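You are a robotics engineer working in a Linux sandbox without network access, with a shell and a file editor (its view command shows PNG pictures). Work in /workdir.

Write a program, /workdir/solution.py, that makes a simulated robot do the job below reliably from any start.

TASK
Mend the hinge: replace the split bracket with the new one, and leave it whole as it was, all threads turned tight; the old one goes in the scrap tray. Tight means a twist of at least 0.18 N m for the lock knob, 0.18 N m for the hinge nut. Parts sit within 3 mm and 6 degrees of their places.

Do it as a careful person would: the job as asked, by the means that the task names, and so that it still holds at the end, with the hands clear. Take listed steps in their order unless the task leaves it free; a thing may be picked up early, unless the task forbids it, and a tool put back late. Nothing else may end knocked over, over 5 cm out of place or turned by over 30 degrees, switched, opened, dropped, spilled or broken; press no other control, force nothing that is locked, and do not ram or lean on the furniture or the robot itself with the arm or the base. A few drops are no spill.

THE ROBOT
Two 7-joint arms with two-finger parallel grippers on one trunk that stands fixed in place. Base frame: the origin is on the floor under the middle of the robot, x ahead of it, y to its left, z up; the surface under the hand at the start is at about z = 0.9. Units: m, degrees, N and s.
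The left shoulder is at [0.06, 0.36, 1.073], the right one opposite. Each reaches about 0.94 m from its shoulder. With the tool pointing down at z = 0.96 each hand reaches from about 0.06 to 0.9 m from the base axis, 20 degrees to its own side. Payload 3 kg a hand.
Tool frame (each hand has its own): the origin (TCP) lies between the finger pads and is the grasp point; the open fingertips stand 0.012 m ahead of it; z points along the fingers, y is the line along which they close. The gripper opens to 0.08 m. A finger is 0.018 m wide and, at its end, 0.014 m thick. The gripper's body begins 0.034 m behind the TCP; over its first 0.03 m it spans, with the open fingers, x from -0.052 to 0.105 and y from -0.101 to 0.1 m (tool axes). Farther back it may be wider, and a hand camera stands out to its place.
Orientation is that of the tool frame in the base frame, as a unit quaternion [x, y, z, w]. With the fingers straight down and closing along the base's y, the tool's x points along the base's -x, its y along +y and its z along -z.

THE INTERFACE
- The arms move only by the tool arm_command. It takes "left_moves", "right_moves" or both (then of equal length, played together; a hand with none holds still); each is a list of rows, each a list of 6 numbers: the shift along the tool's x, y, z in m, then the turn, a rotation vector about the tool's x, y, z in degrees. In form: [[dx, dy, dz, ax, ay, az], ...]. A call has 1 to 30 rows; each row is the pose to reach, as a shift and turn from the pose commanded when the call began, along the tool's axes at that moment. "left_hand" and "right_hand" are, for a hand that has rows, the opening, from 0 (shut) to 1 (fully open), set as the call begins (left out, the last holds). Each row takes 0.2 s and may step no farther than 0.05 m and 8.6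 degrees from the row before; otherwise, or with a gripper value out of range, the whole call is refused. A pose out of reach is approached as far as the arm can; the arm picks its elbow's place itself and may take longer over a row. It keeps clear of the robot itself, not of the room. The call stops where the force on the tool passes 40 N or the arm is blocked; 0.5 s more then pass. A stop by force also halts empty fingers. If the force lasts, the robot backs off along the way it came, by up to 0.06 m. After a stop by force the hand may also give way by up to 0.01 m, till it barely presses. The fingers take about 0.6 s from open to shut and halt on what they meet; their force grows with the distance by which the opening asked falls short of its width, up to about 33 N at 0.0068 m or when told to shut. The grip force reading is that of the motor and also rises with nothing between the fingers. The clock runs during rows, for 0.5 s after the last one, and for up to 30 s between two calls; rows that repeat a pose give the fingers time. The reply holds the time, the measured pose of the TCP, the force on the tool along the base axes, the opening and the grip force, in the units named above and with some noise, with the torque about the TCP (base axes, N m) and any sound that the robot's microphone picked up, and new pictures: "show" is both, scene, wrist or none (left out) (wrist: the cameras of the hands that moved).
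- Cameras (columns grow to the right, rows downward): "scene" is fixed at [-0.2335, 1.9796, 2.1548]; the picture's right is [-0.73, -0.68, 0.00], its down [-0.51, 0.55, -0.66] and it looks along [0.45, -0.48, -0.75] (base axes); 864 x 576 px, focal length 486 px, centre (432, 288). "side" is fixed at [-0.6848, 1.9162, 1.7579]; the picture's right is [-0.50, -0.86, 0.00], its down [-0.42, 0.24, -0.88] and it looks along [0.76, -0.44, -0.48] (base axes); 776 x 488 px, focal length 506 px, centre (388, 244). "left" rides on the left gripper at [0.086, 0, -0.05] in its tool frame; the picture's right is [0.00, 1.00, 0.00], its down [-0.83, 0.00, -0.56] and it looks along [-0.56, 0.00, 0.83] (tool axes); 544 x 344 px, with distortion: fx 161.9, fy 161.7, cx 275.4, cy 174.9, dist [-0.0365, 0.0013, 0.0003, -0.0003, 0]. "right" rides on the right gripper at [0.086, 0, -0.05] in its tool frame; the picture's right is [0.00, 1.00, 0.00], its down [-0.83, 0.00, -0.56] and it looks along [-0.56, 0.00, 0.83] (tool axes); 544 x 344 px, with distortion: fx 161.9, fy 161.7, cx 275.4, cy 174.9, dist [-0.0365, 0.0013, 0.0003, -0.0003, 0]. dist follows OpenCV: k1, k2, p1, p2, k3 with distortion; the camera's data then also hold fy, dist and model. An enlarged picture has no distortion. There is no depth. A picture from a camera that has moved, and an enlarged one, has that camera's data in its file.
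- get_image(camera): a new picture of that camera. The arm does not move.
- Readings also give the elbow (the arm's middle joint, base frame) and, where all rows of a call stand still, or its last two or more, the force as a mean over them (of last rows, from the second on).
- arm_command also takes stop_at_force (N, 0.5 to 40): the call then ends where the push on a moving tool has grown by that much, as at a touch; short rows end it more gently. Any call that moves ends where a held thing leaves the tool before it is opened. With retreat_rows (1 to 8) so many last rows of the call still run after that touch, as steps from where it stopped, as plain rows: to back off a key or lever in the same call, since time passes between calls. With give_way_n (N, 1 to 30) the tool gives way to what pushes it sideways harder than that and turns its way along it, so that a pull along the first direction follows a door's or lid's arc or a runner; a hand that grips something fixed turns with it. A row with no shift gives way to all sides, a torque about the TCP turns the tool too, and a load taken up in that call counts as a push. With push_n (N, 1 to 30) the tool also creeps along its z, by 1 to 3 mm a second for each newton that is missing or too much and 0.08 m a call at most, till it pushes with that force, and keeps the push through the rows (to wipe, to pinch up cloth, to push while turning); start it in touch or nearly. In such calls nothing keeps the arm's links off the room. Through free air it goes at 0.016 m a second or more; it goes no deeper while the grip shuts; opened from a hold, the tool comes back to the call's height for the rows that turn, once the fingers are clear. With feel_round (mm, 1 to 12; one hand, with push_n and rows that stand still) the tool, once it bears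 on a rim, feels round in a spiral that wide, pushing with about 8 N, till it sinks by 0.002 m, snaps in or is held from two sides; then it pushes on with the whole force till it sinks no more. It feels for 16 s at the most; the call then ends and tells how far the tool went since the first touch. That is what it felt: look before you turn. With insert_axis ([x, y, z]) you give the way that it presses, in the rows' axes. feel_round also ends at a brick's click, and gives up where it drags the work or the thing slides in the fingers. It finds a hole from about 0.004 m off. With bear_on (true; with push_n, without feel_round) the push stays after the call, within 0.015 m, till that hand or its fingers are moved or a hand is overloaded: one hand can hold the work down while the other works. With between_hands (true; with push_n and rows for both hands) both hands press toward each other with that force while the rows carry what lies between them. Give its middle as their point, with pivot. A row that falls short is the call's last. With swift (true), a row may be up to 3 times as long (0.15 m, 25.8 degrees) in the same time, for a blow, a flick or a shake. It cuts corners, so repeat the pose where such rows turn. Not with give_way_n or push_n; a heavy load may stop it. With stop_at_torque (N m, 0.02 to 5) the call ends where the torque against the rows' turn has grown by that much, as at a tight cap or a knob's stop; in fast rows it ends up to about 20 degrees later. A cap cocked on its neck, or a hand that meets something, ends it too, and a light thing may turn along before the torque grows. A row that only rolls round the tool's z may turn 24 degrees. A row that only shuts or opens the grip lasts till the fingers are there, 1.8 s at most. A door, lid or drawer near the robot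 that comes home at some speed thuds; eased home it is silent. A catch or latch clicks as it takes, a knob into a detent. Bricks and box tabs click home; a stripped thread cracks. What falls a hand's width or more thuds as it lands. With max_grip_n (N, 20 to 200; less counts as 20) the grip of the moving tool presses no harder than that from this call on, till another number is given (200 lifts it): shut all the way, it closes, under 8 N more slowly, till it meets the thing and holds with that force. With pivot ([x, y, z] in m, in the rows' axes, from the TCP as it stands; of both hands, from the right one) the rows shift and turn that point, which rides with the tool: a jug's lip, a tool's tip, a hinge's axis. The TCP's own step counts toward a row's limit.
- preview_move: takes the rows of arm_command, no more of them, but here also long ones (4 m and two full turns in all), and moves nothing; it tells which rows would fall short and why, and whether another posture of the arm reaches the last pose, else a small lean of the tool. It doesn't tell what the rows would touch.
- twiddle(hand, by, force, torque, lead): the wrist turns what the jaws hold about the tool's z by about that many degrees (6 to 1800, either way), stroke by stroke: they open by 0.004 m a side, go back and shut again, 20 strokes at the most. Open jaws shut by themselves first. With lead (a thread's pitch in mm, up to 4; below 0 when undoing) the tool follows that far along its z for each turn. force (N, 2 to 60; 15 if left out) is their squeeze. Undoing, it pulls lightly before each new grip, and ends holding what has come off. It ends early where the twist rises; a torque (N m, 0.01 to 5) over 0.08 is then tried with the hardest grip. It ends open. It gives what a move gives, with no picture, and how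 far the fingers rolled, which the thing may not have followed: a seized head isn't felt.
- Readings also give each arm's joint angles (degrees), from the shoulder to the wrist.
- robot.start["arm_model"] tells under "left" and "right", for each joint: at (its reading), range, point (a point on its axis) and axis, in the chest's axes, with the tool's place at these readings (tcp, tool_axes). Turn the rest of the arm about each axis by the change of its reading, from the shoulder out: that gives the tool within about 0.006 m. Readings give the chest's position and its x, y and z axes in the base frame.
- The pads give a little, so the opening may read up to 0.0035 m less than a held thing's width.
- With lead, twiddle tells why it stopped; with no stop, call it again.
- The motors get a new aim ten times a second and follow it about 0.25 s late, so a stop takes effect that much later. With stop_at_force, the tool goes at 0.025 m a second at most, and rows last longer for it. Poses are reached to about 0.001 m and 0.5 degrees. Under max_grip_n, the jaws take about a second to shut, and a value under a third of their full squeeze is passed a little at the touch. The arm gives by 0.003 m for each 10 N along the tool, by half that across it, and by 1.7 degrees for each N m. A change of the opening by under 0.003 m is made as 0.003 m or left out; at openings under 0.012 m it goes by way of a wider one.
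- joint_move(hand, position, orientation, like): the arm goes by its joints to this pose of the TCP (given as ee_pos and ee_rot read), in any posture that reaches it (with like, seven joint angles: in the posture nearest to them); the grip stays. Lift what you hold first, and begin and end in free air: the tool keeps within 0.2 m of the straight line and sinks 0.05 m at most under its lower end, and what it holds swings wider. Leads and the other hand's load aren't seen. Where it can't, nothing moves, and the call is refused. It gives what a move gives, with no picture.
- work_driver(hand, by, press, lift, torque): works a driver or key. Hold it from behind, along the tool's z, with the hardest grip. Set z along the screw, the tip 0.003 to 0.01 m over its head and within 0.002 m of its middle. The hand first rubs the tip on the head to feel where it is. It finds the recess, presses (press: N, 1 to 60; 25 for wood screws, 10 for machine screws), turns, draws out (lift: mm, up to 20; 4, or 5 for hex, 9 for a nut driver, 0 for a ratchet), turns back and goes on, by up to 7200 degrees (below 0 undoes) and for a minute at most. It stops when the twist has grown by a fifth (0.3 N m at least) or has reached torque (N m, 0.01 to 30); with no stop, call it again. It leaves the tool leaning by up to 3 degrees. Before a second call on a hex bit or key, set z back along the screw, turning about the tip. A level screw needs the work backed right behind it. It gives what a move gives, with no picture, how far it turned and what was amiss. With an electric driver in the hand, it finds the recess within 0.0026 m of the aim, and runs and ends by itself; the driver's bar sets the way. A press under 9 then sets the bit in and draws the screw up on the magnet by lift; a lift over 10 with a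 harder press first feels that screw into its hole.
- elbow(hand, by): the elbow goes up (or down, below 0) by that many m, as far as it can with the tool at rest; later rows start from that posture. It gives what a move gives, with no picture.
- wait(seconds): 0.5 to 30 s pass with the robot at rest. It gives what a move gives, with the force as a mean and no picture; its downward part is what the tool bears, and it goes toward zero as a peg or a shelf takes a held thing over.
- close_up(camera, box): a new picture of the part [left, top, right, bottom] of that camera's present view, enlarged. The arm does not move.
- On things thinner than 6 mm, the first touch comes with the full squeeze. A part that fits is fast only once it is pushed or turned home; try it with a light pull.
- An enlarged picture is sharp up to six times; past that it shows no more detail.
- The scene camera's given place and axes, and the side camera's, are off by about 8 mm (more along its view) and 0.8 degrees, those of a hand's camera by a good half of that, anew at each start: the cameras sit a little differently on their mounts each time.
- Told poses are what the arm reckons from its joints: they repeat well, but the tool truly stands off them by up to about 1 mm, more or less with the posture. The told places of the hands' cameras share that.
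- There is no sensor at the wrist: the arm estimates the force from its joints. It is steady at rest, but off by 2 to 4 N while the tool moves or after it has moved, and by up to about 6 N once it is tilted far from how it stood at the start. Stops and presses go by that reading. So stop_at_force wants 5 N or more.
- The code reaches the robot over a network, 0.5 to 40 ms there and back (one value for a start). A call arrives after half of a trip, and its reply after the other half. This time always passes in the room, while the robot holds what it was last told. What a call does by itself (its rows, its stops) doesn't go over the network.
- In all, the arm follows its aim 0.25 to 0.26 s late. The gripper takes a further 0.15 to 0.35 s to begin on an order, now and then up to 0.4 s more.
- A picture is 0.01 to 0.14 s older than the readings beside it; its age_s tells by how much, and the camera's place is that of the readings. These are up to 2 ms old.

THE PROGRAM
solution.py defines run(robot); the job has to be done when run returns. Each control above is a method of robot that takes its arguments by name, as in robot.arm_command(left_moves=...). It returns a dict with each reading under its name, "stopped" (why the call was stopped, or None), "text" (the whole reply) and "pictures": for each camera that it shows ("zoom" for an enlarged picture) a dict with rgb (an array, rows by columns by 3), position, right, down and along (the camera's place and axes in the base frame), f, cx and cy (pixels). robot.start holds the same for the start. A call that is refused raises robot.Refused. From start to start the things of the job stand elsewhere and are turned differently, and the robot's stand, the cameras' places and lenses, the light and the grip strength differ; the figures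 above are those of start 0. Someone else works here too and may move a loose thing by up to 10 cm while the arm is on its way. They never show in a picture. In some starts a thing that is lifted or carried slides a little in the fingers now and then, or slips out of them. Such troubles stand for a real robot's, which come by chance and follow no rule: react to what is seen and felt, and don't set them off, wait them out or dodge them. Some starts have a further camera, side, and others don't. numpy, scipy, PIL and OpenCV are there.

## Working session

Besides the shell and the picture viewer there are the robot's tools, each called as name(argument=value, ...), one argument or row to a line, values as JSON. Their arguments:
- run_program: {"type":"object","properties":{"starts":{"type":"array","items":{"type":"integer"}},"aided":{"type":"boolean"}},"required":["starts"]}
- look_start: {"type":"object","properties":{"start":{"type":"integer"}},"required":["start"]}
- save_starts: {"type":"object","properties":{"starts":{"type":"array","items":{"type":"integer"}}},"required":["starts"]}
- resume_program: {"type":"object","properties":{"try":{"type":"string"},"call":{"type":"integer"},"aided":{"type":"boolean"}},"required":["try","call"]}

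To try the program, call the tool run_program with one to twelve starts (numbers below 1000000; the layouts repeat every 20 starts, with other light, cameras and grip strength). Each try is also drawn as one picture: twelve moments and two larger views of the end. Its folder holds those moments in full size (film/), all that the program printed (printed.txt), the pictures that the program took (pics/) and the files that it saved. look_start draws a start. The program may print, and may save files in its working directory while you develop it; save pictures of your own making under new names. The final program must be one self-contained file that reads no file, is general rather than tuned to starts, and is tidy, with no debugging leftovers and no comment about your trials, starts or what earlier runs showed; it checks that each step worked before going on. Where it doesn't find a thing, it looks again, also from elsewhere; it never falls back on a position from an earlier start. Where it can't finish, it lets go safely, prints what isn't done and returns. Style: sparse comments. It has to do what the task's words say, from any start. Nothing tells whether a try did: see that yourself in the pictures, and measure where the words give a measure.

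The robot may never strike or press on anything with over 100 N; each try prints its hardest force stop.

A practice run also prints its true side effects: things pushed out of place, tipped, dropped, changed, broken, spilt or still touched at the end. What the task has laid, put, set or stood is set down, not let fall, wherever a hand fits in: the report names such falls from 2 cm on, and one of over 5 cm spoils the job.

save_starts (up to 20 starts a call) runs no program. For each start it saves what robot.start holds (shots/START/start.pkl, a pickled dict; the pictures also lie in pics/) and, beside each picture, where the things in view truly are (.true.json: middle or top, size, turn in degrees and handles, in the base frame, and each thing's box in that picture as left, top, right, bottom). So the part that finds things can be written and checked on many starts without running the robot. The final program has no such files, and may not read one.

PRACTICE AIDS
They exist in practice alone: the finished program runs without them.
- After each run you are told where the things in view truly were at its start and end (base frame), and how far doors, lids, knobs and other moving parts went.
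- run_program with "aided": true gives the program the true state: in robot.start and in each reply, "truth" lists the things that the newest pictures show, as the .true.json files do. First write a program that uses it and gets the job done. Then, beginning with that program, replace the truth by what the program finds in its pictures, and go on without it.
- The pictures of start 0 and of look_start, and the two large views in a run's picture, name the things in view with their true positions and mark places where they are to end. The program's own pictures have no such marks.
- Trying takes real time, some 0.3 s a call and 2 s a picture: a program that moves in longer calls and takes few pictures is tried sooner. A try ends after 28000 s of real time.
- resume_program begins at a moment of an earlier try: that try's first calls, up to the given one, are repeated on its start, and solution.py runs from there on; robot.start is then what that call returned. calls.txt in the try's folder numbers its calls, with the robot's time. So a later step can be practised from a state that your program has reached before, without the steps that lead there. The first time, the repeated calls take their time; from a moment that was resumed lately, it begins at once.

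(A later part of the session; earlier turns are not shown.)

```bash
cd /workdir && ls && cat mk.sh && cat replay.py && wc -l src/*.py main.py final_v2.py && diff final_v2.py main.py
```

```text
aided1.py
all.txt
bird0.py
body.py
cal.py
cal2.py
cases.pkl
dd.py
dev.py
devsol.py
dr.py
ds.py
e1.py
e10.py
e11.py
e12.py
e13.py
e14.py
e15.py
e16.py
e17.py
e18.py
e2.py
e3.py
e4.py
e5.py
e6.py
e7.py
e8.py
e9.py
ed.py
ev.py
ev2.py
ev3.py
ev4.py
exp_drop.py
exp_inner.py
fails.py
final_v1.py
final_v2.py
fv.py
ih.pkl
ih.py
lg.py
lib0.py
main.py
mk.sh
mock.py
mockall.sh
mont.py
mounts.pkl
mounts2.pkl
mounts_r.pkl
ov.py
pf.py
pics
plan_inner.py
plan_wide.py
probe_inner.py
replay.py
rim.py
rp.py
rp2.py
runs
sheet.py
sheet017.py
shots
solution.py
src
src_bak1
src_bak2
src_bak3
src_bak4
src_bak5
start0
state.py
t.py
t1.txt
t2.txt
t3.py
tr.py
tune.py
tw.py
v
vis.py
w1.py
w2.py
cat src/a_vision.py src/b_arm.py src/c_job.py > main.py
cat main.py dev.py > devsol.py
import json,glob,os,pickle,sys
from main import *
np.set_printoptions(precision=4,suppress=True,linewidth=200)
def P(p): return '[%.4f %.4f %.4f | %.0f %.0f %.0f]'%tuple(p)
def load(run,n,mount):
    f=glob.glob(f'runs/{run}/pics/{n:03d}_*.json')[0]; d=json.load(open(f))
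    d['rgb']=cv2.imread(f[:-5]+'.png')[...,::-1].copy()
    hand=np.array([d['right'],d['down'],d['along']]).T@CAMERA_AXES.T
    u,_,v=np.linalg.svd(hand); hand=u@v
    return View(d,posed(np.array(d['position'])-hand@CAMERA_PLACE,hand@DOWN),mount)
def cal(run,ns,hinge):
    mount=np.zeros(6); views=[];S=[]
    for n in ns:
        views.append(load(run,n,mount)); S+=sight_nuts(views[-1],hinge,0.028 if len(S)<2 else 0.02)
        if S: mount,hinge,_=solve_mount(S,hinge)
    for v in views: v.remount(mount)
    S=[s for v in views for s in sight_nuts(v,hinge,0.004)]
    return solve_mount(S,hinge)[:2]
def job335():
    class R: pass
    r=R(); r.start=pickle.load(open('shots/15/start.pkl','rb')); J=Job(r); H=at(0.655,-0.09,0.9,90)
    if not os.path.exists('/tmp/cal335.pkl'):
        pickle.dump([cal('022_start335',ns,H) for ns in ((5,7,9,12,15,18,21,23),(30,32,34,36,40,42,46,48))],open('/tmp/cal335.pkl','wb'))
    for a,c in zip(J.arms,pickle.load(open('/tmp/cal335.pkl','rb'))): a.mount,a.hinge=c
    for p in J.parts: p.pose=then(H,p.seat)
    J.tray.pose=at(0.59,-0.44,0.9,90); J.new.pose=then(at(0.57,0.301,0.9,220),-BRACKET.middle)
    J.nuts[0].pose,J.nuts[1].pose=at(0.53,0.135,0.9),at(0.57,0.135,0.9); J.knob.lost=True
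    return J
def survey(J,part,arm,ns,guess,reach,turn,tumble,run='022_start335'):
    J.arm=arm; shape=part.shape; bench=arm.hinge[2]; views=[load(run,n,arm.mount) for n in ns]
    if guess is None: guess=at(*views[1].tool[:2],bench)
    middle=at(*shape.corners(guess).mean(0))
    poses=[raised(guess,z) for z in np.arange(bench,guess[2]+0.022,0.004)]
    fits=fit_free(views,shape,poses,reach,36,0.001,roll=5)
    if tumble: fits+=J.tumbled_fits(part,views,raised(middle,bench),tumble,fits)
    print(ns,'tool',P(views[1].tool))
    for s,p in sorted(fits,key=lambda i:-i[0])[:3]:
        print('   %.2f'%s,P(p),'tint',np.round([v.tinted(shape,p) for v in views],2),'vacant',J.vacant(part,p),'low %.4f'%shape.lowest(p))
    return views,fits
if __name__=='__main__':
    J=job335(); R,L=J.arms; print(R.mount,P(R.hinge),L.mount,P(L.hinge))
    survey(J,J.knob,R,(205,207,209),None,0.035,24,ROLLING)
    survey(J,J.knob,R,(213,215,217),None,0.015,6,ROLLING)
    survey(J,J.knob,L,(438,440,442),None,0.01,4,0.012)
    survey(J,J.knob,R,(972,974,976),None,0.01,4,0.012)
   472 src/a_vision.py
   270 src/b_arm.py
   768 src/c_job.py
  1510 main.py
  1496 final_v2.py
  4516 total
197c197
<              tint=lambda r, g, b: (g > 1.5 * b) & (g > 0.68 * r))
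---
>              tint=lambda r, g, b: (g > 1.75 * b) & (g > 0.68 * r))
947c947
<             fresh = score > least and all(apart(pose, other) > 0.02 for other in told)
---
>             fresh = score > least + self.doubt(part, pose) and all(apart(pose, other) > 0.02 for other in told)
951a952,956
>     def doubt(self, part, pose):
>         """How much better a lost part has to match where it would have had to go far."""
>         middle = part.shape.middle
>         return np.clip(apart(then(pose, middle), then(part.pose, middle)) - 0.15, 0, 0.2) if part.lost else 0
> 
958c963,964
<                if abs(shape.lowest(pose) - bench) < 0.012 and self.vacant(part, pose + at(z=0.005))]
---
>                if -0.016 < (gap := shape.lowest(pose) - bench) < 0.012
>                and self.vacant(part, pose + at(z=0.005 - min(gap, 0)))]
1046a1053,1054
>         if shape.round and tilt(part.pose) > 25:
>             goals = self.wide_spots
1052c1060
<                 here, there = self.strain(arm, tool, opening, obstacles), TOO_HARD
---
>                 here, there = self.strain(arm, tool, opening, obstacles), TOO_HARD * (1 if places else 2)
1121c1129,1130
<                 self.turn_up(part, tool)
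---
>                 if not self.turn_up(part, tool) and goals == self.spots:
>                     return
1452c1461
<         """Carries a round part that has tumbled to a wide spot, as it lies, and rolls it upright there."""
---
>         """Rolls a round part that has tumbled upright at a wide spot; False if it had to be laid aside as it lay."""
1460c1469,1473
<         spot = self.choose_goal(part, self.wide_spots)
---
>         _, spot = self.best_goal(arm, part, arm.hold, part.opening, self.wide_spots(arm, part), self.obstacles(part))
>         if spot is None:
>             self.strays.pop(part, None)
>             self.lay_aside(part)
>             return False
1469a1483
>         return True
```

```bash
cd /workdir && sed -n 1,400p src/c_job.py
```

```text
# The job

NUDGES = [at(), at(), at(0.0015), at(-0.0015), at(y=0.0015), at(y=-0.0015), at(yaw=0.8), at(yaw=-0.8)]
SHIFTS = sorted(((np.hypot(x, y) / 0.05 + extra, at(x, y), yaw)
                 for x in np.arange(-0.4, 0.41, 0.02) for y in np.arange(-0.26, 0.1, 0.02)
                 for yaw, extra in ((0, 0), (90, 1), (270, 1), (180, 1.5))), key=lambda item: item[0])
TOO_HARD = 8
GENTLY = 0.002
CALIBRATION = ((0, 0, 0.18, 0), (0, 0.04, 0.14, 0), (0, 0.12, 0.12, -20), (0, 0.12, 0.095, 0),
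               (90, 0.05, 0.13, 0), (180, 0.12, 0.095, 0), (180, 0.05, 0.13, 0), (180, 0, 0.16, 0))


def places_round(centre, hinge):
    places = [then(hinge, at(x, y)) for x in np.arange(-0.48, 0.61, 0.18) for y in (-0.1, 0.1)]
    return sorted(places, key=lambda place: apart(place, centre))


class Job:
    def __init__(self, robot):
        self.arms = Arm(robot, 'right', -1), Arm(robot, 'left', 1)
        self.nuts = [Part('inner hinge nut', NUT, at(STUDS[1], 0, NUT_SEAT), at(0.225, 0.125, yaw=-90)),
                     Part('outer hinge nut', NUT, at(STUDS[2], 0, NUT_SEAT), at(0.225, 0.085, yaw=-90))]
        self.knob = Part('lock knob', KNOB, at(z=NUT_SEAT), at(0.29, 0.105, yaw=-90))
        self.cheek = Part('hinge cheek', CHEEK, at(z=0.07), at(0, 0.147))
        self.handle = Part('handle arm', HANDLE, at(z=0.053), at(-0.06, 0.148))
        self.spacer = Part('spacer block', SPACER, at(0.087, 0, 0.048), at(0.172, 0.115, yaw=-90))
        self.ring = Part('friction ring', RING, at(z=0.048), at(-0.085, 0.085, yaw=-90))
        self.old = Part('split bracket', SPLIT_BRACKET, at(z=0.02), at(0, -0.09))
        self.new = Part('new bracket', BRACKET, at(z=0.02), at(0.25, 0.11))
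        self.tray = Part('scrap tray', TRAY)
        self.stack = [self.ring, self.spacer, self.handle, self.cheek, self.knob, *self.nuts]
        self.parts = [self.old, self.new, *self.stack]
        self.blocked, self.barred, self.strays = [], [], {}
        self.steps = [('find the hinge', self.find_hinge, ()),
                      *[(f'find the {part.name}', self.find, (part,)) for part in (self.new, self.tray)],
                      *[(f'take off the {part.name}', self.move, (part, self.spots, self.lay_aside))
                        for part in (*self.nuts[::-1], self.knob, self.cheek, self.spacer, self.handle, self.ring)],
                      ('scrap the split bracket', self.scrap, (self.old,)),
                      ('gather the parts that fell', self.gather, ()),
                      *[(f'fit the {part.name}', self.move, (part, self.seats, self.fit))
                        for part in (self.new, *self.stack)]]

    def run(self):
        try:
            while self.steps:
                _, step, arguments = self.steps[0]
                self.persist(step, *arguments)
                self.steps.pop(0)
                self.blocked.clear()
        except Unfinished as reason:
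            print(f'Stopped: {reason}. Not done: ' + ', '.join(name for name, *_ in self.steps) + '.')
        else:
            print('The hinge is mended and the split bracket lies in the scrap tray.')
        self.clear_hands()

    def persist(self, step, *arguments):
        trouble = None
        for _ in range(9):
            try:
                self.free_hand()
                return step(*arguments)
            except Mishap as mishap:
                trouble = mishap
                print(f'Mishap: {mishap}.')
        raise Unfinished(trouble)

    def free_hand(self):
        arm = self.arm
        if arm.shut and not arm.load:
            arm.grip(arm.width + 0.012)
        if arm.wound:
            arm.rest()
        if arm.load:
            self.lay_aside(arm.load)

    def clear_hands(self):
        for arm in sorted(self.arms, key=lambda arm: arm is not self.arm):
            try:
                self.persist(arm.rest)
            except Unfinished as reason:
                print(f"The {arm.name} hand had to let go where it was: {reason}.")
                with suppress(Mishap):
                    arm.abandon()

    def use(self, arm):
        for other in self.arms:
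            if other is not arm or other.wound or other.swivel > 100:
                other.rest()
        self.arm = arm
        return arm

    def use_for(self, pose):
        return self.use(max(self.arms, key=lambda arm: min(arm.spare_reach(pose), 0.06) + 0.01 * (arm is self.arm)))

    # Finding things

    def views(self, centre, hinge):
        """The pictures from ever farther round the centre."""
        for place in [centre, *places_round(centre, hinge)]:
            pose = at(*place[:2], BENCH + 0.24)
            arm = self.use_for(pose)
            arm.travel(pose + at(yaw=bearing(arm.shoulder, pose)))
            yield arm.see()

    def find_hinge(self):
        for view in chain([arm.first_view for arm in self.arms], self.views(at(0.55), at(0.55, yaw=90))):
            nuts = [pose for score, pose in sweep(view, NUT, BENCH + NUT_SEAT, 0.4) if score > 0.6]
            for near, far in permutations(nuts, 2):
                if abs(apart(near, far) - STUDS[1]) > 0.006:
                    continue
                hinge = at(*(2 * near - far)[:2], BENCH, bearing(near, far))
                score, knob = search([view], KNOB, [then(hinge, self.knob.seat)], 0.01, 36, 0.001)[0]
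                if score > 0.5 and all(self.calibrate(arm, hinge) for arm in self.arms):
                    for part in (self.old, *self.stack):
                        part.pose = self.seat(part)
                    self.knob.pose[3] = knob[3]
                    return
        raise Unfinished("the hinge wasn't found")

    def calibrate(self, arm, hinge):
        """Sees the two nuts from all round, which tells how the camera sits and where this arm finds the hinge."""
        self.use(arm)
        arm.mount, arm.hinge = np.zeros(6), hinge
        across = wrap(2 * hinge[3] + 180) / 2
        views, sightings = [], []
        for turn, back, height, pitch in CALIBRATION:
            centre = then(arm.hinge, at(np.mean(STUDS[1:]), 0, NUT_SEAT + NUT.height))
            camera = then(at(*centre[:3], across - turn * arm.side), at(-back, 0, height, 0, pitch))
            arm.travel(then(camera, at(*DOWN @ -CAMERA_PLACE)))
            reach = 0.028 if len(sightings) < 2 else 0.02
            views.append(arm.see(np.vstack([NUT.corners(then(arm.hinge, nut.seat), reach) for nut in self.nuts])))
            sightings += sight_nuts(views[-1], arm.hinge, reach)
            if sightings:
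                arm.mount, arm.hinge, _ = solve_mount(sightings, arm.hinge)
        for view in views:
            view.remount(arm.mount)
        sightings = [sighting for view in views for sighting in sight_nuts(view, arm.hinge, 0.004)]
        if len(sightings) < 6:
            return False
        arm.mount, arm.hinge, misfit = solve_mount(sightings, arm.hinge)
        arm.first_view.remount(arm.mount)
        return misfit < 0.002

    def find(self, part):
        for guess in self.guesses(part):
            pose = self.examine(part, *guess)
            if pose is not None:
                break
        else:
            raise Unfinished(f"the {part.name} wasn't found")
        if part.shape.repeat == 180 and part.pose is not None and abs(wrap(pose[3] - part.pose[3])) > 90:
            pose = then(pose, at(yaw=180))
        part.pose, part.lost = pose, False

    def guesses(self, part):
        """Where to look, how far round and turned: where the part last was, or in the first pictures, then afresh."""
        shape, hinge, pool, tried = part.shape, self.arm.hinge, [], []
        if part.pose is None:
            views = chain([arm.first_view for arm in self.arms], self.views(hinge, hinge))
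        else:
            middle = then(part.pose, shape.middle)
            yield level(part.pose, max(part.pose[2], hinge[2])), 0.035, 24
            if part.lost:
                yield from ((then(place, -shape.middle), 0.015, 6) for place in places_round(middle, hinge))
            views = self.views(middle, hinge)
        for view in views:
            pool += sweep(view, shape, hinge[2], 0.4 if part.pose is None else 0.25)
            if view is self.arms[0].first_view:
                continue
            fresh = (pose for score, pose in sorted(pool, key=lambda item: -item[0])
                     if score > MATCH and self.vacant(part, pose) and all(apart(pose, p) > 0.015 for p in tried))
            for pose in islice(fresh, 1 if part.lost else 2):
                tried.append(pose)
                yield pose, 0.015, 6

    def examine(self, part, guess, reach, turn):
        """The part's pose near the guess, or None. A lost part may have rolled on and may lie any way up."""
        if not part.lost:
            return next(self.survey(part, guess, reach, turn, 0, MATCH + 0.15), None)
        rough = islice(self.survey(part, guess, reach, turn, ROLLING, MATCH - 0.05), 2)
        return next((pose for near in rough for pose in self.survey(part, near, 0.01, 4, 0.012, MATCH + 0.05)), None)

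    def survey(self, part, guess, reach, turn, tumble, least):
        """The part's likely poses in three views: lying like the guess within reach of it, any way up within tumble."""
        shape = part.shape
        middle = at(*shape.corners(guess).mean(0))
        above = raised(middle, TRAVEL + shape.length / 4)
        arm = self.use_for(above)
        bench = arm.hinge[2]
        poses = [raised(guess, z) for z in np.arange(bench, guess[2] + 0.022, 0.004)]
        points = np.vstack([shape.corners(pose, max(tumble, reach)) for pose in poses])
        views, told = [], []
        for side in (-100, 0, 100):
            arm.travel(at(*above[:3], arm.easy_yaw(above) + side))
            views.append(arm.see(points))
        fits = fit_free(views, shape, poses, reach, 36 if shape.round else turn, 0.001, roll=5)
        if tumble:
            fits += self.tumbled_fits(part, views, raised(middle, bench), tumble, fits)
        for score, pose in sorted(fits, key=lambda item: -item[0]):
            if tilt(pose) < (20 if shape.lead else 3):
                pose = level(pose, bench if abs(pose[2] - bench) < 0.003 else None)
            fresh = score > least + self.doubt(part, pose) and all(apart(pose, other) > 0.02 for other in told)
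            if fresh and max(view.tinted(shape, pose) for view in views) > 0.4 and self.vacant(part, pose):
                told.append(pose)
                yield pose

    def doubt(self, part, pose):
        """How much better a lost part has to match where it would have had to go far."""
        middle = part.shape.middle
        return np.clip(apart(then(pose, middle), then(part.pose, middle)) - 0.15, 0, 0.2) if part.lost else 0

    def tumbled_fits(self, part, views, centre, reach, level_fits):
        """Scored poses at any attitude round a centre on the bench, and the ways to rest that lie near the best."""
        shape, bench = part.shape, centre[2]
        columns = [part_box(shape, twin.pose, max) + at(0, 0, 0.1, 0, 0.004, 0.004) for twin in self.twins(part)]
        fits = fit_any(views, shape, search_space(views, shape, centre, reach, self.obstacles(part) + columns))
        low = [pose for _, pose in sorted(fits + level_fits, key=lambda item: -item[0])
               if -0.016 < (gap := shape.lowest(pose) - bench) < 0.012
               and self.vacant(part, pose + at(z=0.005 - min(gap, 0)))]
        for pose in [pose for pose in low if abs(tilt(pose) - 90) > 70][:4]:
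            fits += [fit_resting(views, shape, flat) for flat in shape.flat_poses(pose, bench)]
        if shape is NUT:
            fits += [fit_on_rim(views, shape, pose, bench) for pose in low[:3]]
        if not shape.lead and apart(centre, then(self.seat(part), shape.middle)) < 0.02:
            fits.append(fit_resting(views, shape, self.seat(part)))
        return fits

    def twins(self, part):
        return [other for other in self.parts if other.shape is part.shape and other is not part]

    def vacant(self, part, pose):
        """Whether the part can be there: not sunk into the bench, the stand or the tray, nor where another is."""
        shape, hinge = part.shape, self.arm.hinge
        if shape.lowest(pose) < hinge[2] - 0.003:
            return False
        points = placed(pose, shape.edges[:, :3])
        if inside(points, boxes_at(hinge, STAND), -0.003).mean() > 0.1:
            return False
        if part.lost and inside(points, boxes_at(self.tray.pose, TRAY_WALLS), 0.001).mean() > 0.15:
            return False
        if any(apart(shape.corners(pose).mean(0), twin.pose) < 0.012 for twin in self.twins(part)):
            return False
        others = [(other.shape, other.pose) for other in self.parts if other is not part and other.pose is not None]
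        gaps = [placed(pose, np.array([0, 0, shape.height * share])) - placed(p, np.array([0, 0, s.height * share]))
                for s, p in others for share in (0.5, 1)]
        return not any(np.linalg.norm(gap / [0.012, 0.012, 0.005]) < 1 for gap in gaps)

    # Planning

    def seat(self, part):
        return then(self.arm.hinge, part.seat)

    def obstacles(self, *ignored):
        return (boxes_at(self.arm.hinge, STAND) + boxes_at(level(self.tray.pose), TRAY_WALLS)
                + [part_box(part.shape, part.pose, max) for part in self.parts if part not in ignored])

    def strain(self, arm, tool, opening, obstacles):
        """How awkward it is for the arm to have its hand there."""
        reach, wrist = arm.spare_reach(raised(tool, TRAVEL)), abs(wrap(tool[3] - arm.easy_yaw(tool)))
        fold = arm.spare_fold(tool)
        if reach < -0.01 or fold < 0 or wrist > 160:
            return np.inf
        hand = boxes_at(tool, hand_boxes(opening))
        gap = room(hand, obstacles)
        if room(hand[4:], boxes_at(arm.hinge, arm.facing(GROUND))) < 0:
            return np.inf
        blocked = sum(apart(tool, pose) < 0.012 and np.abs(wrap(tool - pose)[3:]).max() < 10 for pose in self.blocked)
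        return (30 * max(0.07 - reach, 0.015 - fold, 0) + wrist / 400 + max(wrist - 135, 0) / 20 + abs(tool[4]) / 15
                + 600 * max(0.007 - gap, 0) + TOO_HARD * (gap < 0.001) + 4 * blocked)

    def best_goal(self, arm, part, hold, opening, goals, obstacles):
        best = np.inf, None
        for cost, goal in goals:
            if cost >= best[0]:
                break
            spare = at(z=0.004 * (goal[2] < arm.hinge[2] + 0.002))
            cost += self.strain(arm, then(goal, inverse(hold)) - spare, opening, obstacles)
            best = min(best, (cost, goal), key=lambda item: item[0])
        return best

    def choose_goal(self, part, goals):
        arm = self.arm
        _, goal = self.best_goal(arm, part, arm.hold, part.opening, goals(arm, part), self.obstacles(part))
        if goal is None:
            self.barred.clear()
            raise Mishap(f'no place for the {part.name}')
        return goal

    def grips(self, arm, part):
        """The ways to take the part: cost, tool and the grip in the part's frame, which is None if it has tumbled."""
        shape, lean = part.shape, tilt(part.pose)
        if shape.round and lean > 25:
            heading = bearing(at(), axes(part.pose)[:, 2])
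            for pitch, turn in product(TILTS, range(0, 360, 15 if lean > 165 else 180)):
                yield 0, tool_on_rim(shape, part.pose, heading + turn, pitch), None
        elif lean < 45:
            step, on_stud = np.gcd(shape.repeat, 180) if shape.repeat else 15, self.on_stud(part)
            for pitch, (rank, along), turn in product(TILTS, enumerate(shape.grips), range(0, 360, step)):
                grip = at(along, 0, shape.rise, turn, pitch)
                tool = tool_on(part.pose, grip)
                stroke_fits = abs(wrap(tool[3] - arm.easy_yaw(tool) + STROKE / 2)) < step / 2 + 0.1
                if not on_stud or stroke_fits and not pitch:
                    yield 0.5 * rank, tool, grip

    def choose_grip(self, part, goals, obstacles):
        """The arm, its tool, the grip and whether that suits the goal; None if no hand fits round the part."""
        shape, best = part.shape, (np.inf, None)
        if shape.round and tilt(part.pose) > 25:
            goals = self.wide_spots
        for arm in self.arms:
            places = list(islice(goals(arm, part), 12))
            for rank, tool, grip in self.grips(arm, part):
                along, _, _, turn, pitch, _ = at() if grip is None else grip
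                opening = shape.grips[along] + 0.012
                here, there = self.strain(arm, tool, opening, obstacles), TOO_HARD * (1 if places else 2)
                hole_hidden = along < -0.04 and turn == 0 and goals == self.seats
                cost = here + rank + 0.6 * (arm is not self.arm) + 3.5 * hole_hidden
                if here < TOO_HARD and cost < best[0]:
                    if grip is not None:
                        hold = inverse(grip - at(yaw=turn * (shape.lead > 0)))
                        there = min(self.best_goal(arm, part, hold, opening, places, obstacles)[0], TOO_HARD)
                        there += TOO_HARD * (pitch != 0 or along < -0.1)
                    best = min(best, (cost + there, (arm, tool, grip, there < TOO_HARD)), key=lambda item: item[0])
        return best[1]

    def on_stud(self, part):
        seat = self.seat(part)
        return part.shape.lead > 0 and apart(part.pose, seat) < 0.005 and abs(part.pose[2] - seat[2] - 0.002) < 0.005

    def spots(self, arm, part):
        """Free places on the bench beside the stand, with their costs, nearest to the part's own spot first."""
        shape, obstacles, in_lanes = part.shape, self.obstacles(part) + self.barred, []
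        lanes = [box for other, lane in self.strays.items() if other is not part for box in lane]
        lanes += [part_box(other.shape, then(arm.hinge, arm.facing(other.spot)), min)
                  for other in (self.cheek, self.handle) if other is not part and other.pose[2] > BENCH + 0.04]
        for cost, shift, turn in SHIFTS:
            if turn == 180 and shape.repeat == 360:
                continue
            spot = then(part.spot + shift, shape.middle, at(yaw=turn), -shape.middle)
            x, y, _ = shape.corners(spot).T
            if x.min() > -0.26 and x.max() < 0.44 and y.min() > -0.135 and y.max() < 0.175:
                pose = then(arm.hinge, arm.facing(spot))
                outside_tray = np.abs(then(inverse(self.tray.pose), pose)[:2]) > [TRAY.length / 2, TRAY.width / 2]
                if not outside_tray.any() or room([part_box(shape, pose, min)], obstacles) < 0.01:
                    continue
                if min(other.spare_fold(then(pose, shape.middle)) for other in self.arms) < 0.005:
                    continue
                if lanes and room(lanes, [part_box(shape, pose, max)]) < 0.008:
                    in_lanes.append((cost + 2 * TOO_HARD, pose))
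                else:
                    yield cost, pose
        yield from in_lanes

    def wide_spots(self, arm, part):
        """The spots with room for the hand to lean both ways."""
        obstacles = self.obstacles(part)
        for cost, spot in self.spots(arm, part):
            tools = (then(spot, at(x, 0, least_rise(pitch), 0, pitch)) for pitch in PITCHES for x in (-0.015, 0.015))
            if all(self.strain(arm, tool, part.opening, obstacles) < TOO_HARD for tool in tools):
                yield cost, spot

    def tray_places(self, arm, part):
        return [(0, then(self.tray.pose, at(z=0.004, yaw=turn), -part.shape.middle)) for turn in (0, 180)]

    def seats(self, arm, part):
        turns = range(0, 360, 30) if part.shape.lead else [0]
        return [(0, then(arm.hinge, part.seat, at(yaw=turn))) for turn in turns]

    # Handling

    def move(self, part, goals, deliver):
        for _ in range(12):
            if part.lost:
                self.find(part)
            choice = self.choose_grip(part, goals, self.obstacles(part))
            if not choice:
                if self.put_off(part):
                    return
                self.make_room(part)
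                continue
            arm, tool, grip, suits = choice
            self.approach(arm, tool)
            if grip is None:
                if not self.turn_up(part, tool) and goals == self.spots:
                    return
                continue
            self.take(part, grip)
            if suits or goals == self.spots:
                return deliver(part)
            self.lay_aside(part)
        raise Unfinished(f'no good grip on the {part.name}')

    def approach(self, arm, tool):
        """Travels over the tool's pose, which counts as blocked until the fingers have reached the part."""
        self.use(arm)
        self.blocked.append(tool)
        arm.travel(raised(tool, TRAVEL))
```

```bash
cd /workdir && sed -n 400,768p src/c_job.py
```

```text
        arm.travel(raised(tool, TRAVEL))

    def sight(self, part, reach, turn=4):
        """Sees the part where it is believed to be; None, and the part counts as lost, where it isn't there."""
        view = self.arm.see(part.shape.corners(part.pose, reach + 0.004))
        score, pose = fit_flat(view, part.shape, part.pose, reach, turn)
        part.lost = score < MATCH - 0.05 or apart(pose, part.pose) > reach
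        return None if part.lost else pose

    def take(self, part, grip):
        arm, shape = self.arm, part.shape
        width = shape.grips[grip[0]]
        part.opening = width + 0.012
        if shape.round:
            turn = at(yaw=grip[3] - grip[3] % shape.repeat if shape.repeat else grip[3])
            part.pose, part.seat, grip = then(part.pose, turn), then(part.seat, turn), grip - turn
        for reach in (0.012, 0.005):
            pose = self.sight(part, reach, 12 if shape is KNOB else 4)
            if pose is None:
                raise Mishap(f"the {part.name} isn't where it was")
            part.pose = pose
            tool = tool_on(pose, grip)
            if reach > 0.01:
                over = max(part_box(shape, pose, max)[2] + 0.025, arm.hinge[2] + 0.045)
                arm.go_exactly(raised(tool, over), opening=part.opening, step=0.02)
        self.note_seat(part)
        self.close_on(part, tool, width)
        arm.load, arm.hold = part, inverse(grip)
        self.strays.pop(part, None)
        self.lift(part)
        if not arm.check_hold():
            raise Mishap(f'the {part.name} hangs askew')

    def close_on(self, part, tool, width):
        arm = self.arm
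        arm.go(raised(tool, arm.aim[2]))
        if not any(arm.go(tool, step=GENTLY, stop_at_force=8) or arm.pose[2] < tool[2] + 0.002 for _ in range(2)):
            part.lost = True
            raise Mishap(f'the fingers met something at the {part.name}')
        if self.on_stud(part):
            self.unscrew(part)
        else:
            arm.grip(0)
        if abs(arm.width - width) > 0.004:
            arm.grip(part.opening)
            part.lost = True
            raise Mishap(f'the fingers missed the {part.name}')
        self.blocked.pop()

    def note_seat(self, part):
        """Refines where this arm finds the hinge, from a part that sits on its studs."""
        arm = self.arm
        miss = part.pose - self.seat(part)
        if np.linalg.norm(miss[:3]) < 0.003 and part is not self.handle:
            middle = at(part.seat[0]) + part.shape.middle
            turn = wrap(miss[3]) if part.shape.length > 0.1 else 0
            shift = (then(part.pose, part.shape.middle) - then(arm.hinge, middle)) * [1, 1, 0, 0, 0, 0]
            arm.hinge = then(then(arm.hinge, middle) + 0.35 * (shift + at(yaw=turn)), -middle)

    def unscrew(self, part):
        arm, climb = self.arm, part.shape.lead * STROKE / 360
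        position = arm.aim[:3].copy()
        risen = part.pose[2] - self.seat(part)[2]
        for _ in range(16):
            position[2] += climb * (risen < THREAD + 0.001)
            risen += climb
            arm.stroke(position, STROKE, 0)
            if arm.width < 0.02 or risen > THREAD - 0.001 and arm.pulls_free():
                return
            arm.stroke(position, -STROKE, part.opening)
        part.lost = True
        raise Mishap(f"the {part.name} doesn't come off")

    def clear_height(self, part):
        return max(box[2] for box in self.obstacles(part)) + 0.008

    def lift(self, part):
        """Draws the load straight up: off the studs, or a little off the bench."""
        arm = self.arm
        pose = arm.load_pose()
        low = part.shape.corners(pose)[:, 2].min()
        rise = self.clear_height(part) - low if low > arm.hinge[2] + 0.015 else 0.035
        top = arm.aim[2] + max(rise, 0.002)
        for force in (15, 15, 20, 25):
            if arm.go_to_height(top, settle=1, stop_at_force=force):
                return
            arm.go(np.r_[arm.pose[:2], arm.pose[2] - 0.001, arm.aim[3:]])
        self.let_go(part)
        part.lost = True
        raise Mishap(f'the {part.name} is stuck')

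    def bring(self, part, goal, height):
        """Carries the load level over everything, to this height over the goal."""
        arm, clear = self.arm, self.clear_height(part)
        here = then(arm.aim, arm.hold)
        if apart(here, goal) > 0.01 or abs(arm.tool_for(goal)[3] - arm.aim[3]) > 5:
            if here[2] < clear - 0.001:
                arm.go(arm.tool_for(level(here, clear)))
            arm.go(arm.tool_for(level(goal, clear)))
        arm.go(arm.tool_for(level(goal, height)), settle=2)

    def line_up(self, part, goal, height):
        self.bring(part, goal, height)
        if not self.arm.check_hold():
            raise Mishap(f'the {part.name} hangs askew')
        self.arm.go_exactly(self.arm.tool_for(level(goal, height)))

    def press(self, goal, force, step=None):
        """Lowers the load till it bears, going along where it is led aside; gives its height over the goal."""
        arm = self.arm
        tool = arm.tool_for(goal)
        for _ in range(5):
            before = arm.pose[2]
            arm.go(tool - at(z=0.004), step=step, stop_at_force=force)
            if arm.pose[2] < tool[2] + 0.0015 or arm.pose[2] > before - 0.0005:
                break
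            tool[:2] = arm.pose[:2]
            arm.go(np.r_[tool[:2], arm.aim[2:]])
        gap = arm.pose[2] - tool[2]
        if arm.aim[2] < arm.pose[2] - 0.0006:
            arm.go_to_height(arm.pose[2])
        return gap

    def let_go(self, part):
        arm = self.arm
        part.pose, arm.load = arm.load_pose(), None
        arm.grip(part.opening)
        self.back_off(part)

    def back_off(self, part):
        self.arm.go_to_height(max(part_box(part.shape, part.pose, max)[2] + 0.03, self.arm.aim[2] + 0.02), settle=2)

    def lay_aside(self, part):
        arm = self.arm
        for _ in range(5):
            spot = self.choose_goal(part, self.spots)
            here, there = (then(inverse(arm.hinge), pose) for pose in (arm.load_pose(), spot))
            if abs(here[1]) < 0.03 and part.shape.lead:
                self.bring(part, then(arm.hinge, at(here[0], there[1], 0, here[3])), self.clear_height(part))
            self.bring(part, spot, spot[2] + 0.035)
            seen = not part.lost and arm.check_hold()
            arm.go(arm.tool_for(spot + at(z=0.035)))
            overhang = max(spot[2] + least_rise(arm.aim[4]) - arm.tool_for(spot)[2], 0)
            gap = self.press(spot, 7, GENTLY)
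            if -0.003 < gap < 0.006 + overhang or not seen and gap < 0.03:
                self.let_go(part)
                part.lost = not seen
                return self.confirm(part, spot) if seen else self.persist(self.find, part)
            self.barred.append(part_box(part.shape, spot, max))
        raise Mishap(f'no room for the {part.name}')

    def confirm(self, part, goal, reach=0.008, turn=4):
        """Finds out where a part that was let go at the goal has come to rest."""
        part.pose = goal
        pose = self.sight(part, reach, turn)
        if pose is None:
            self.persist(self.find, part)
        else:
            part.pose = pose

    def scrap(self, part):
        self.find(self.tray)
        self.move(part, self.tray_places, self.lay_in_tray)
        self.find(self.tray)
        corners = placed(inverse(self.tray.pose), part.shape.corners(part.pose))
        if (np.abs(corners) > [TRAY.length / 2, TRAY.width / 2, 0.04]).any():
            raise Mishap(f"the {part.name} isn't in the tray")

    def lay_in_tray(self, part):
        goal = self.choose_goal(part, self.tray_places)
        self.line_up(part, goal, goal[2] + 0.035)
        if self.press(goal, 7, GENTLY) > 0.006:
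            raise Mishap(f"the {part.name} doesn't reach the tray's floor")
        self.let_go(part)
        self.confirm(part, goal)

    def fit(self, part):
        arm, shape = self.arm, part.shape
        seat = self.choose_goal(part, self.seats)
        if shape.lead:
            self.tighten(part, self.start_thread(part, seat))
        else:
            for nudge in NUDGES:
                self.line_up(part, then(seat, nudge), arm.hinge[2] + STUD_TOP + 0.005)
                if self.press(then(seat, nudge), shape.push) < 0.007:
                    break
                self.lift(part)
            else:
                raise Mishap(f"the {part.name} doesn't go onto its studs")
            self.let_go(part)
        self.confirm(part, seat, 0.0025, 36 if shape.lead else 4)
        miss = then(inverse(self.seat(part)), part.pose)
        if np.linalg.norm(miss[:3]) > 0.003 or np.abs(miss[3 + shape.round:]).max() > 3:
            raise Mishap(f"the {part.name} isn't seated")
        self.note_seat(part)

    def start_thread(self, part, seat):
        """Turns the fastener onto its stud till it holds against a pull; gives where it went on."""
        arm, lead = self.arm, part.shape.lead
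        for nudge in NUDGES[:6]:
            goal = at(*then(seat, nudge)[:2], seat[2] + THREAD, arm.easy_yaw(seat) + STROKE / 2 + arm.hold[3])
            self.line_up(part, goal, arm.hinge[2] + STUD_TOP + 0.005)
            gap = self.press(goal, part.shape.push)
            if gap < 0.003:
                start = level(then(arm.aim, arm.hold), goal[2] + gap - 0.001)
                turns = np.linspace(0, STROKE, 33)[1:]
                arm.follow([arm.tool_for(start - at(z=lead * turn / 360, yaw=turn)) for turn in turns])
                if not arm.pulls_free():
                    part.pose, arm.load = level(start, goal[2]), None
                    return start
            self.lift(part)
        raise Mishap(f"the {part.name} doesn't take the thread")

    def tighten(self, part, start):
        """Runs the fastener down. The felt twist is noisy: it has to be far over the mark, or over it twice."""
        arm, shape = self.arm, part.shape
        home = at(*start[:2], arm.hinge[2] + part.seat[2] + shape.rise)[:3]
        left = THREAD - shape.lead * STROKE / 360
        part.lost, twists = True, [0]
        for _ in range(20):
            back = 36 * round((arm.easy_yaw(home) + STROKE / 2 - arm.aim[3]) / 36)
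            arm.stroke(home + [0, 0, max(left, 0)], back, part.opening)
            yaw, end = arm.aim[3], max(left - shape.lead * STROKE / 360, 0)
            free = arm.stroke(home + [0, 0, end], -STROKE, 0, stop_at_torque=0.3)
            left -= shape.lead * (yaw - arm.aim[3]) / 360
            if arm.width < 0.02:
                break
            twists.append(arm.twist(part.opening) if left < (-0.0005 if free else 0.0025) else 0)
            if min(twists[-2:]) > TIGHT + 0.07 or twists[-1] > 3 * TIGHT:
                return self.back_off(part)
        arm.grip(part.opening)
        raise Mishap(f"the {part.name} doesn't come tight")

    # After a fall

    def put_off(self, part):
        """Leaves a part that fell close beside the hinge till the stand is bare, and keeps the way to it free."""
        low = part.shape.lowest(part.pose) < self.arm.hinge[2] + 0.018
        stacked = part is not self.old and apart(self.old.pose, self.seat(self.old)) < 0.01
        if low and stacked and part not in self.strays:
            self.strays[part] = self.lane(part, self.obstacles(*self.parts))
            return True
        return False

    def gather(self):
        while self.strays:
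            part = max(self.strays, key=lambda part: part_box(part.shape, part.pose, max)[2])
            part.lost = True
            self.move(part, self.spots, self.lay_aside)

    def lane(self, part, obstacles):
        """The hanging boxes that the hand and the part need to get the part out from among these obstacles."""
        choice = self.choose_grip(part, self.spots, obstacles)
        if choice:
            return boxes_at(choice[1], hand_boxes(max(part.shape.grips.values()) + 0.012))
        *_, tool, way = self.choose_rake(part, obstacles)
        return [box + way * share for share in (0, 0.5, 1)
                for box in (part_box(part.shape, part.pose, min), *boxes_at(tool, hand_boxes(0)))]

    def make_room(self, part):
        """Takes one step toward a part that no hand fits round: moves what is in the way, or else the part."""
        seat = self.seat(part)
        if apart(part.pose, seat) < 0.008 and part.shape.lowest(part.pose) > seat[2] - 0.008:
            self.gather()
            self.blocked.clear()
            part.lost = True
            return
        loose = [other for other in self.parts if other is not part and not other.lost
                 and other.shape.lowest(other.pose) < BENCH + 0.003]
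        lane = self.strays[part] = self.lane(part, self.obstacles(part, *loose))
        for other in loose:
            in_way = room(lane, [part_box(other.shape, other.pose, max)]) < 0.004
            if in_way and self.choose_grip(other, self.spots, self.obstacles(other)):
                part.lost = True
                return self.move(other, self.spots, self.lay_aside)
        self.rake(part)

    def choose_rake(self, part, obstacles):
        """The cost, arm, tool and way to drag the part clear of the stand, or to topple it off its side."""
        shape, hinge, lean = part.shape, self.arm.hinge, tilt(part.pose)
        middle = at(*shape.corners(part.pose).mean(0))
        across = then(inverse(hinge), middle)[1]
        short = (0.095 if shape.round else 0.122) - abs(across)
        ahead = axes(hinge)[:, 1] * np.sign(across * short)
        way = at(*ahead * max(abs(short), 0.03 if lean > 45 else 0.015))
        if lean > 45:
            rim = placed(part.pose, shape.edges[:, :3])
            leverage = rim @ (0.5 * ahead + [0, 0, 1]) - 0.05 * np.abs(shape.edges[:, 0] - shape.middle[0])
            points = [rim[leverage.argmax()] - 0.005 * ahead]
        else:
            pose = then(part.pose, at(yaw=(hinge[3] - part.pose[3]) * shape.round))
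            points = [placed(pose, np.array([x, side * (width / 2 - 0.007), shape.height]))
                      for x, width in shape.grips.items() for side in (-1, 0, 1)]
        options = []
        for arm, point, turn, pitch in product(self.arms, points, (0, 180), TILTS):
            corner = -np.sign(pitch) if pitch else np.cos(np.radians(turn)) * (lean > 45)
            tool = then(at(*point, bearing(at(), way) + turn, pitch), at(0.009 * corner, 0, 0.012))
            strain = max(self.strain(arm, tool + way * share, 0, obstacles) for share in (0, 0.5, 1))
            options.append((strain + 20 * apart(point, middle), arm, tool, way))
        return min(options, key=lambda item: item[0])

    def rake(self, part):
        """Presses the shut fingertips on the part and drags it."""
        cost, arm, tool, way = self.choose_rake(part, self.obstacles(part))
        if cost > 2 * TOO_HARD:
            raise Unfinished(f'the {part.name} lies out of reach')
        self.approach(arm, tool)
        part.lost = True
        arm.go_exactly(tool + at(z=0.025), opening=0, step=0.02)
        if not any(arm.go(tool - at(z=0.006), stop_at_force=7) or arm.pose[2] < tool[2] + 0.008 for _ in range(3)):
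            raise Mishap(f'the fingers met something over the {part.name}')
        self.blocked.pop()
        shares = np.r_[0, 0, 0, np.linspace(0, 1, min(int(np.linalg.norm(way) / 0.006) + 2, 26))]
        arm.follow([arm.aim + way * share for share in shares], push_n=11, stop_at_force=20)
        part.pose = part.pose + way
        arm.go_to_height(TRAVEL)
        arm.grip(0.05)

    def turn_up(self, part, tool):
        """Rolls a round part that has tumbled upright at a wide spot; False if it had to be laid aside as it lay."""
        arm, shape = self.arm, part.shape
        part.opening, part.lost = shape.grips[0] + 0.012, True
        arm.go_exactly(tool + at(z=0.045), opening=part.opening, step=0.02)
        self.close_on(part, tool, shape.grips[0])
        attitude = then(inverse(tool), part.pose)
        arm.load, arm.hold = part, then(inverse(tool), level(tool, shape.lowest(part.pose)))
        arm.go_to_height(arm.aim[2] + 0.035)
        _, spot = self.best_goal(arm, part, arm.hold, part.opening, self.wide_spots(arm, part), self.obstacles(part))
        if spot is None:
            self.strays.pop(part, None)
            self.lay_aside(part)
            return False
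        self.bring(part, spot, spot[2] + 0.02)
        self.press(spot, 7, GENTLY)
        arm.load, part.pose = None, then(arm.aim, attitude)
        self.barred.append(at(*spot[:2], BENCH + 0.05, 0, 0.04, 0.04))
        for _ in range(2):
            self.roll(part)
        self.barred.pop()
        arm.grip(part.opening)
        arm.go_to_height(TRAVEL)
        return True

    def roll(self, part):
        """Turns a round part toward upright by one stroke of the wrist; the fingers keep it from rolling off."""
        arm, shape, bench = self.arm, part.shape, self.arm.hinge[2]
        up = axes(part.pose)[:, 2] @ axes(level(arm.aim))
        lean = wrap(np.degrees(np.arctan2(up[0], up[2])) - 15) + 15
        if abs(lean) < 25:
            return
        start = np.clip(lean, *PITCHES)
        end = np.clip(start - lean, *PITCHES)
        arm.grip(shape.grips[0] + 0.007)
        part.pose[2] += bench - shape.lowest(part.pose)
        arm.go(tool_on_rim(shape, part.pose, arm.aim[3], start))
        arm.grip(0)
        if abs(arm.width - shape.grips[0]) > 0.005:
            self.barred.pop()
            raise Mishap(f'the fingers missed the {part.name}')
        attitude = then(inverse(arm.aim), part.pose)
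        arm.go(arm.aim + at(z=0.015))
        arm.go(arm.aim + at(z=0.005, pitch=end - start))
        spare = min(shape.lowest(then(arm.aim, attitude)), arm.aim[2] - least_rise(end)) - bench
        arm.go(arm.aim - at(z=spare), step=0.01)
        part.pose = then(arm.aim, attitude)


def run(robot):
    Job(robot).run()
```

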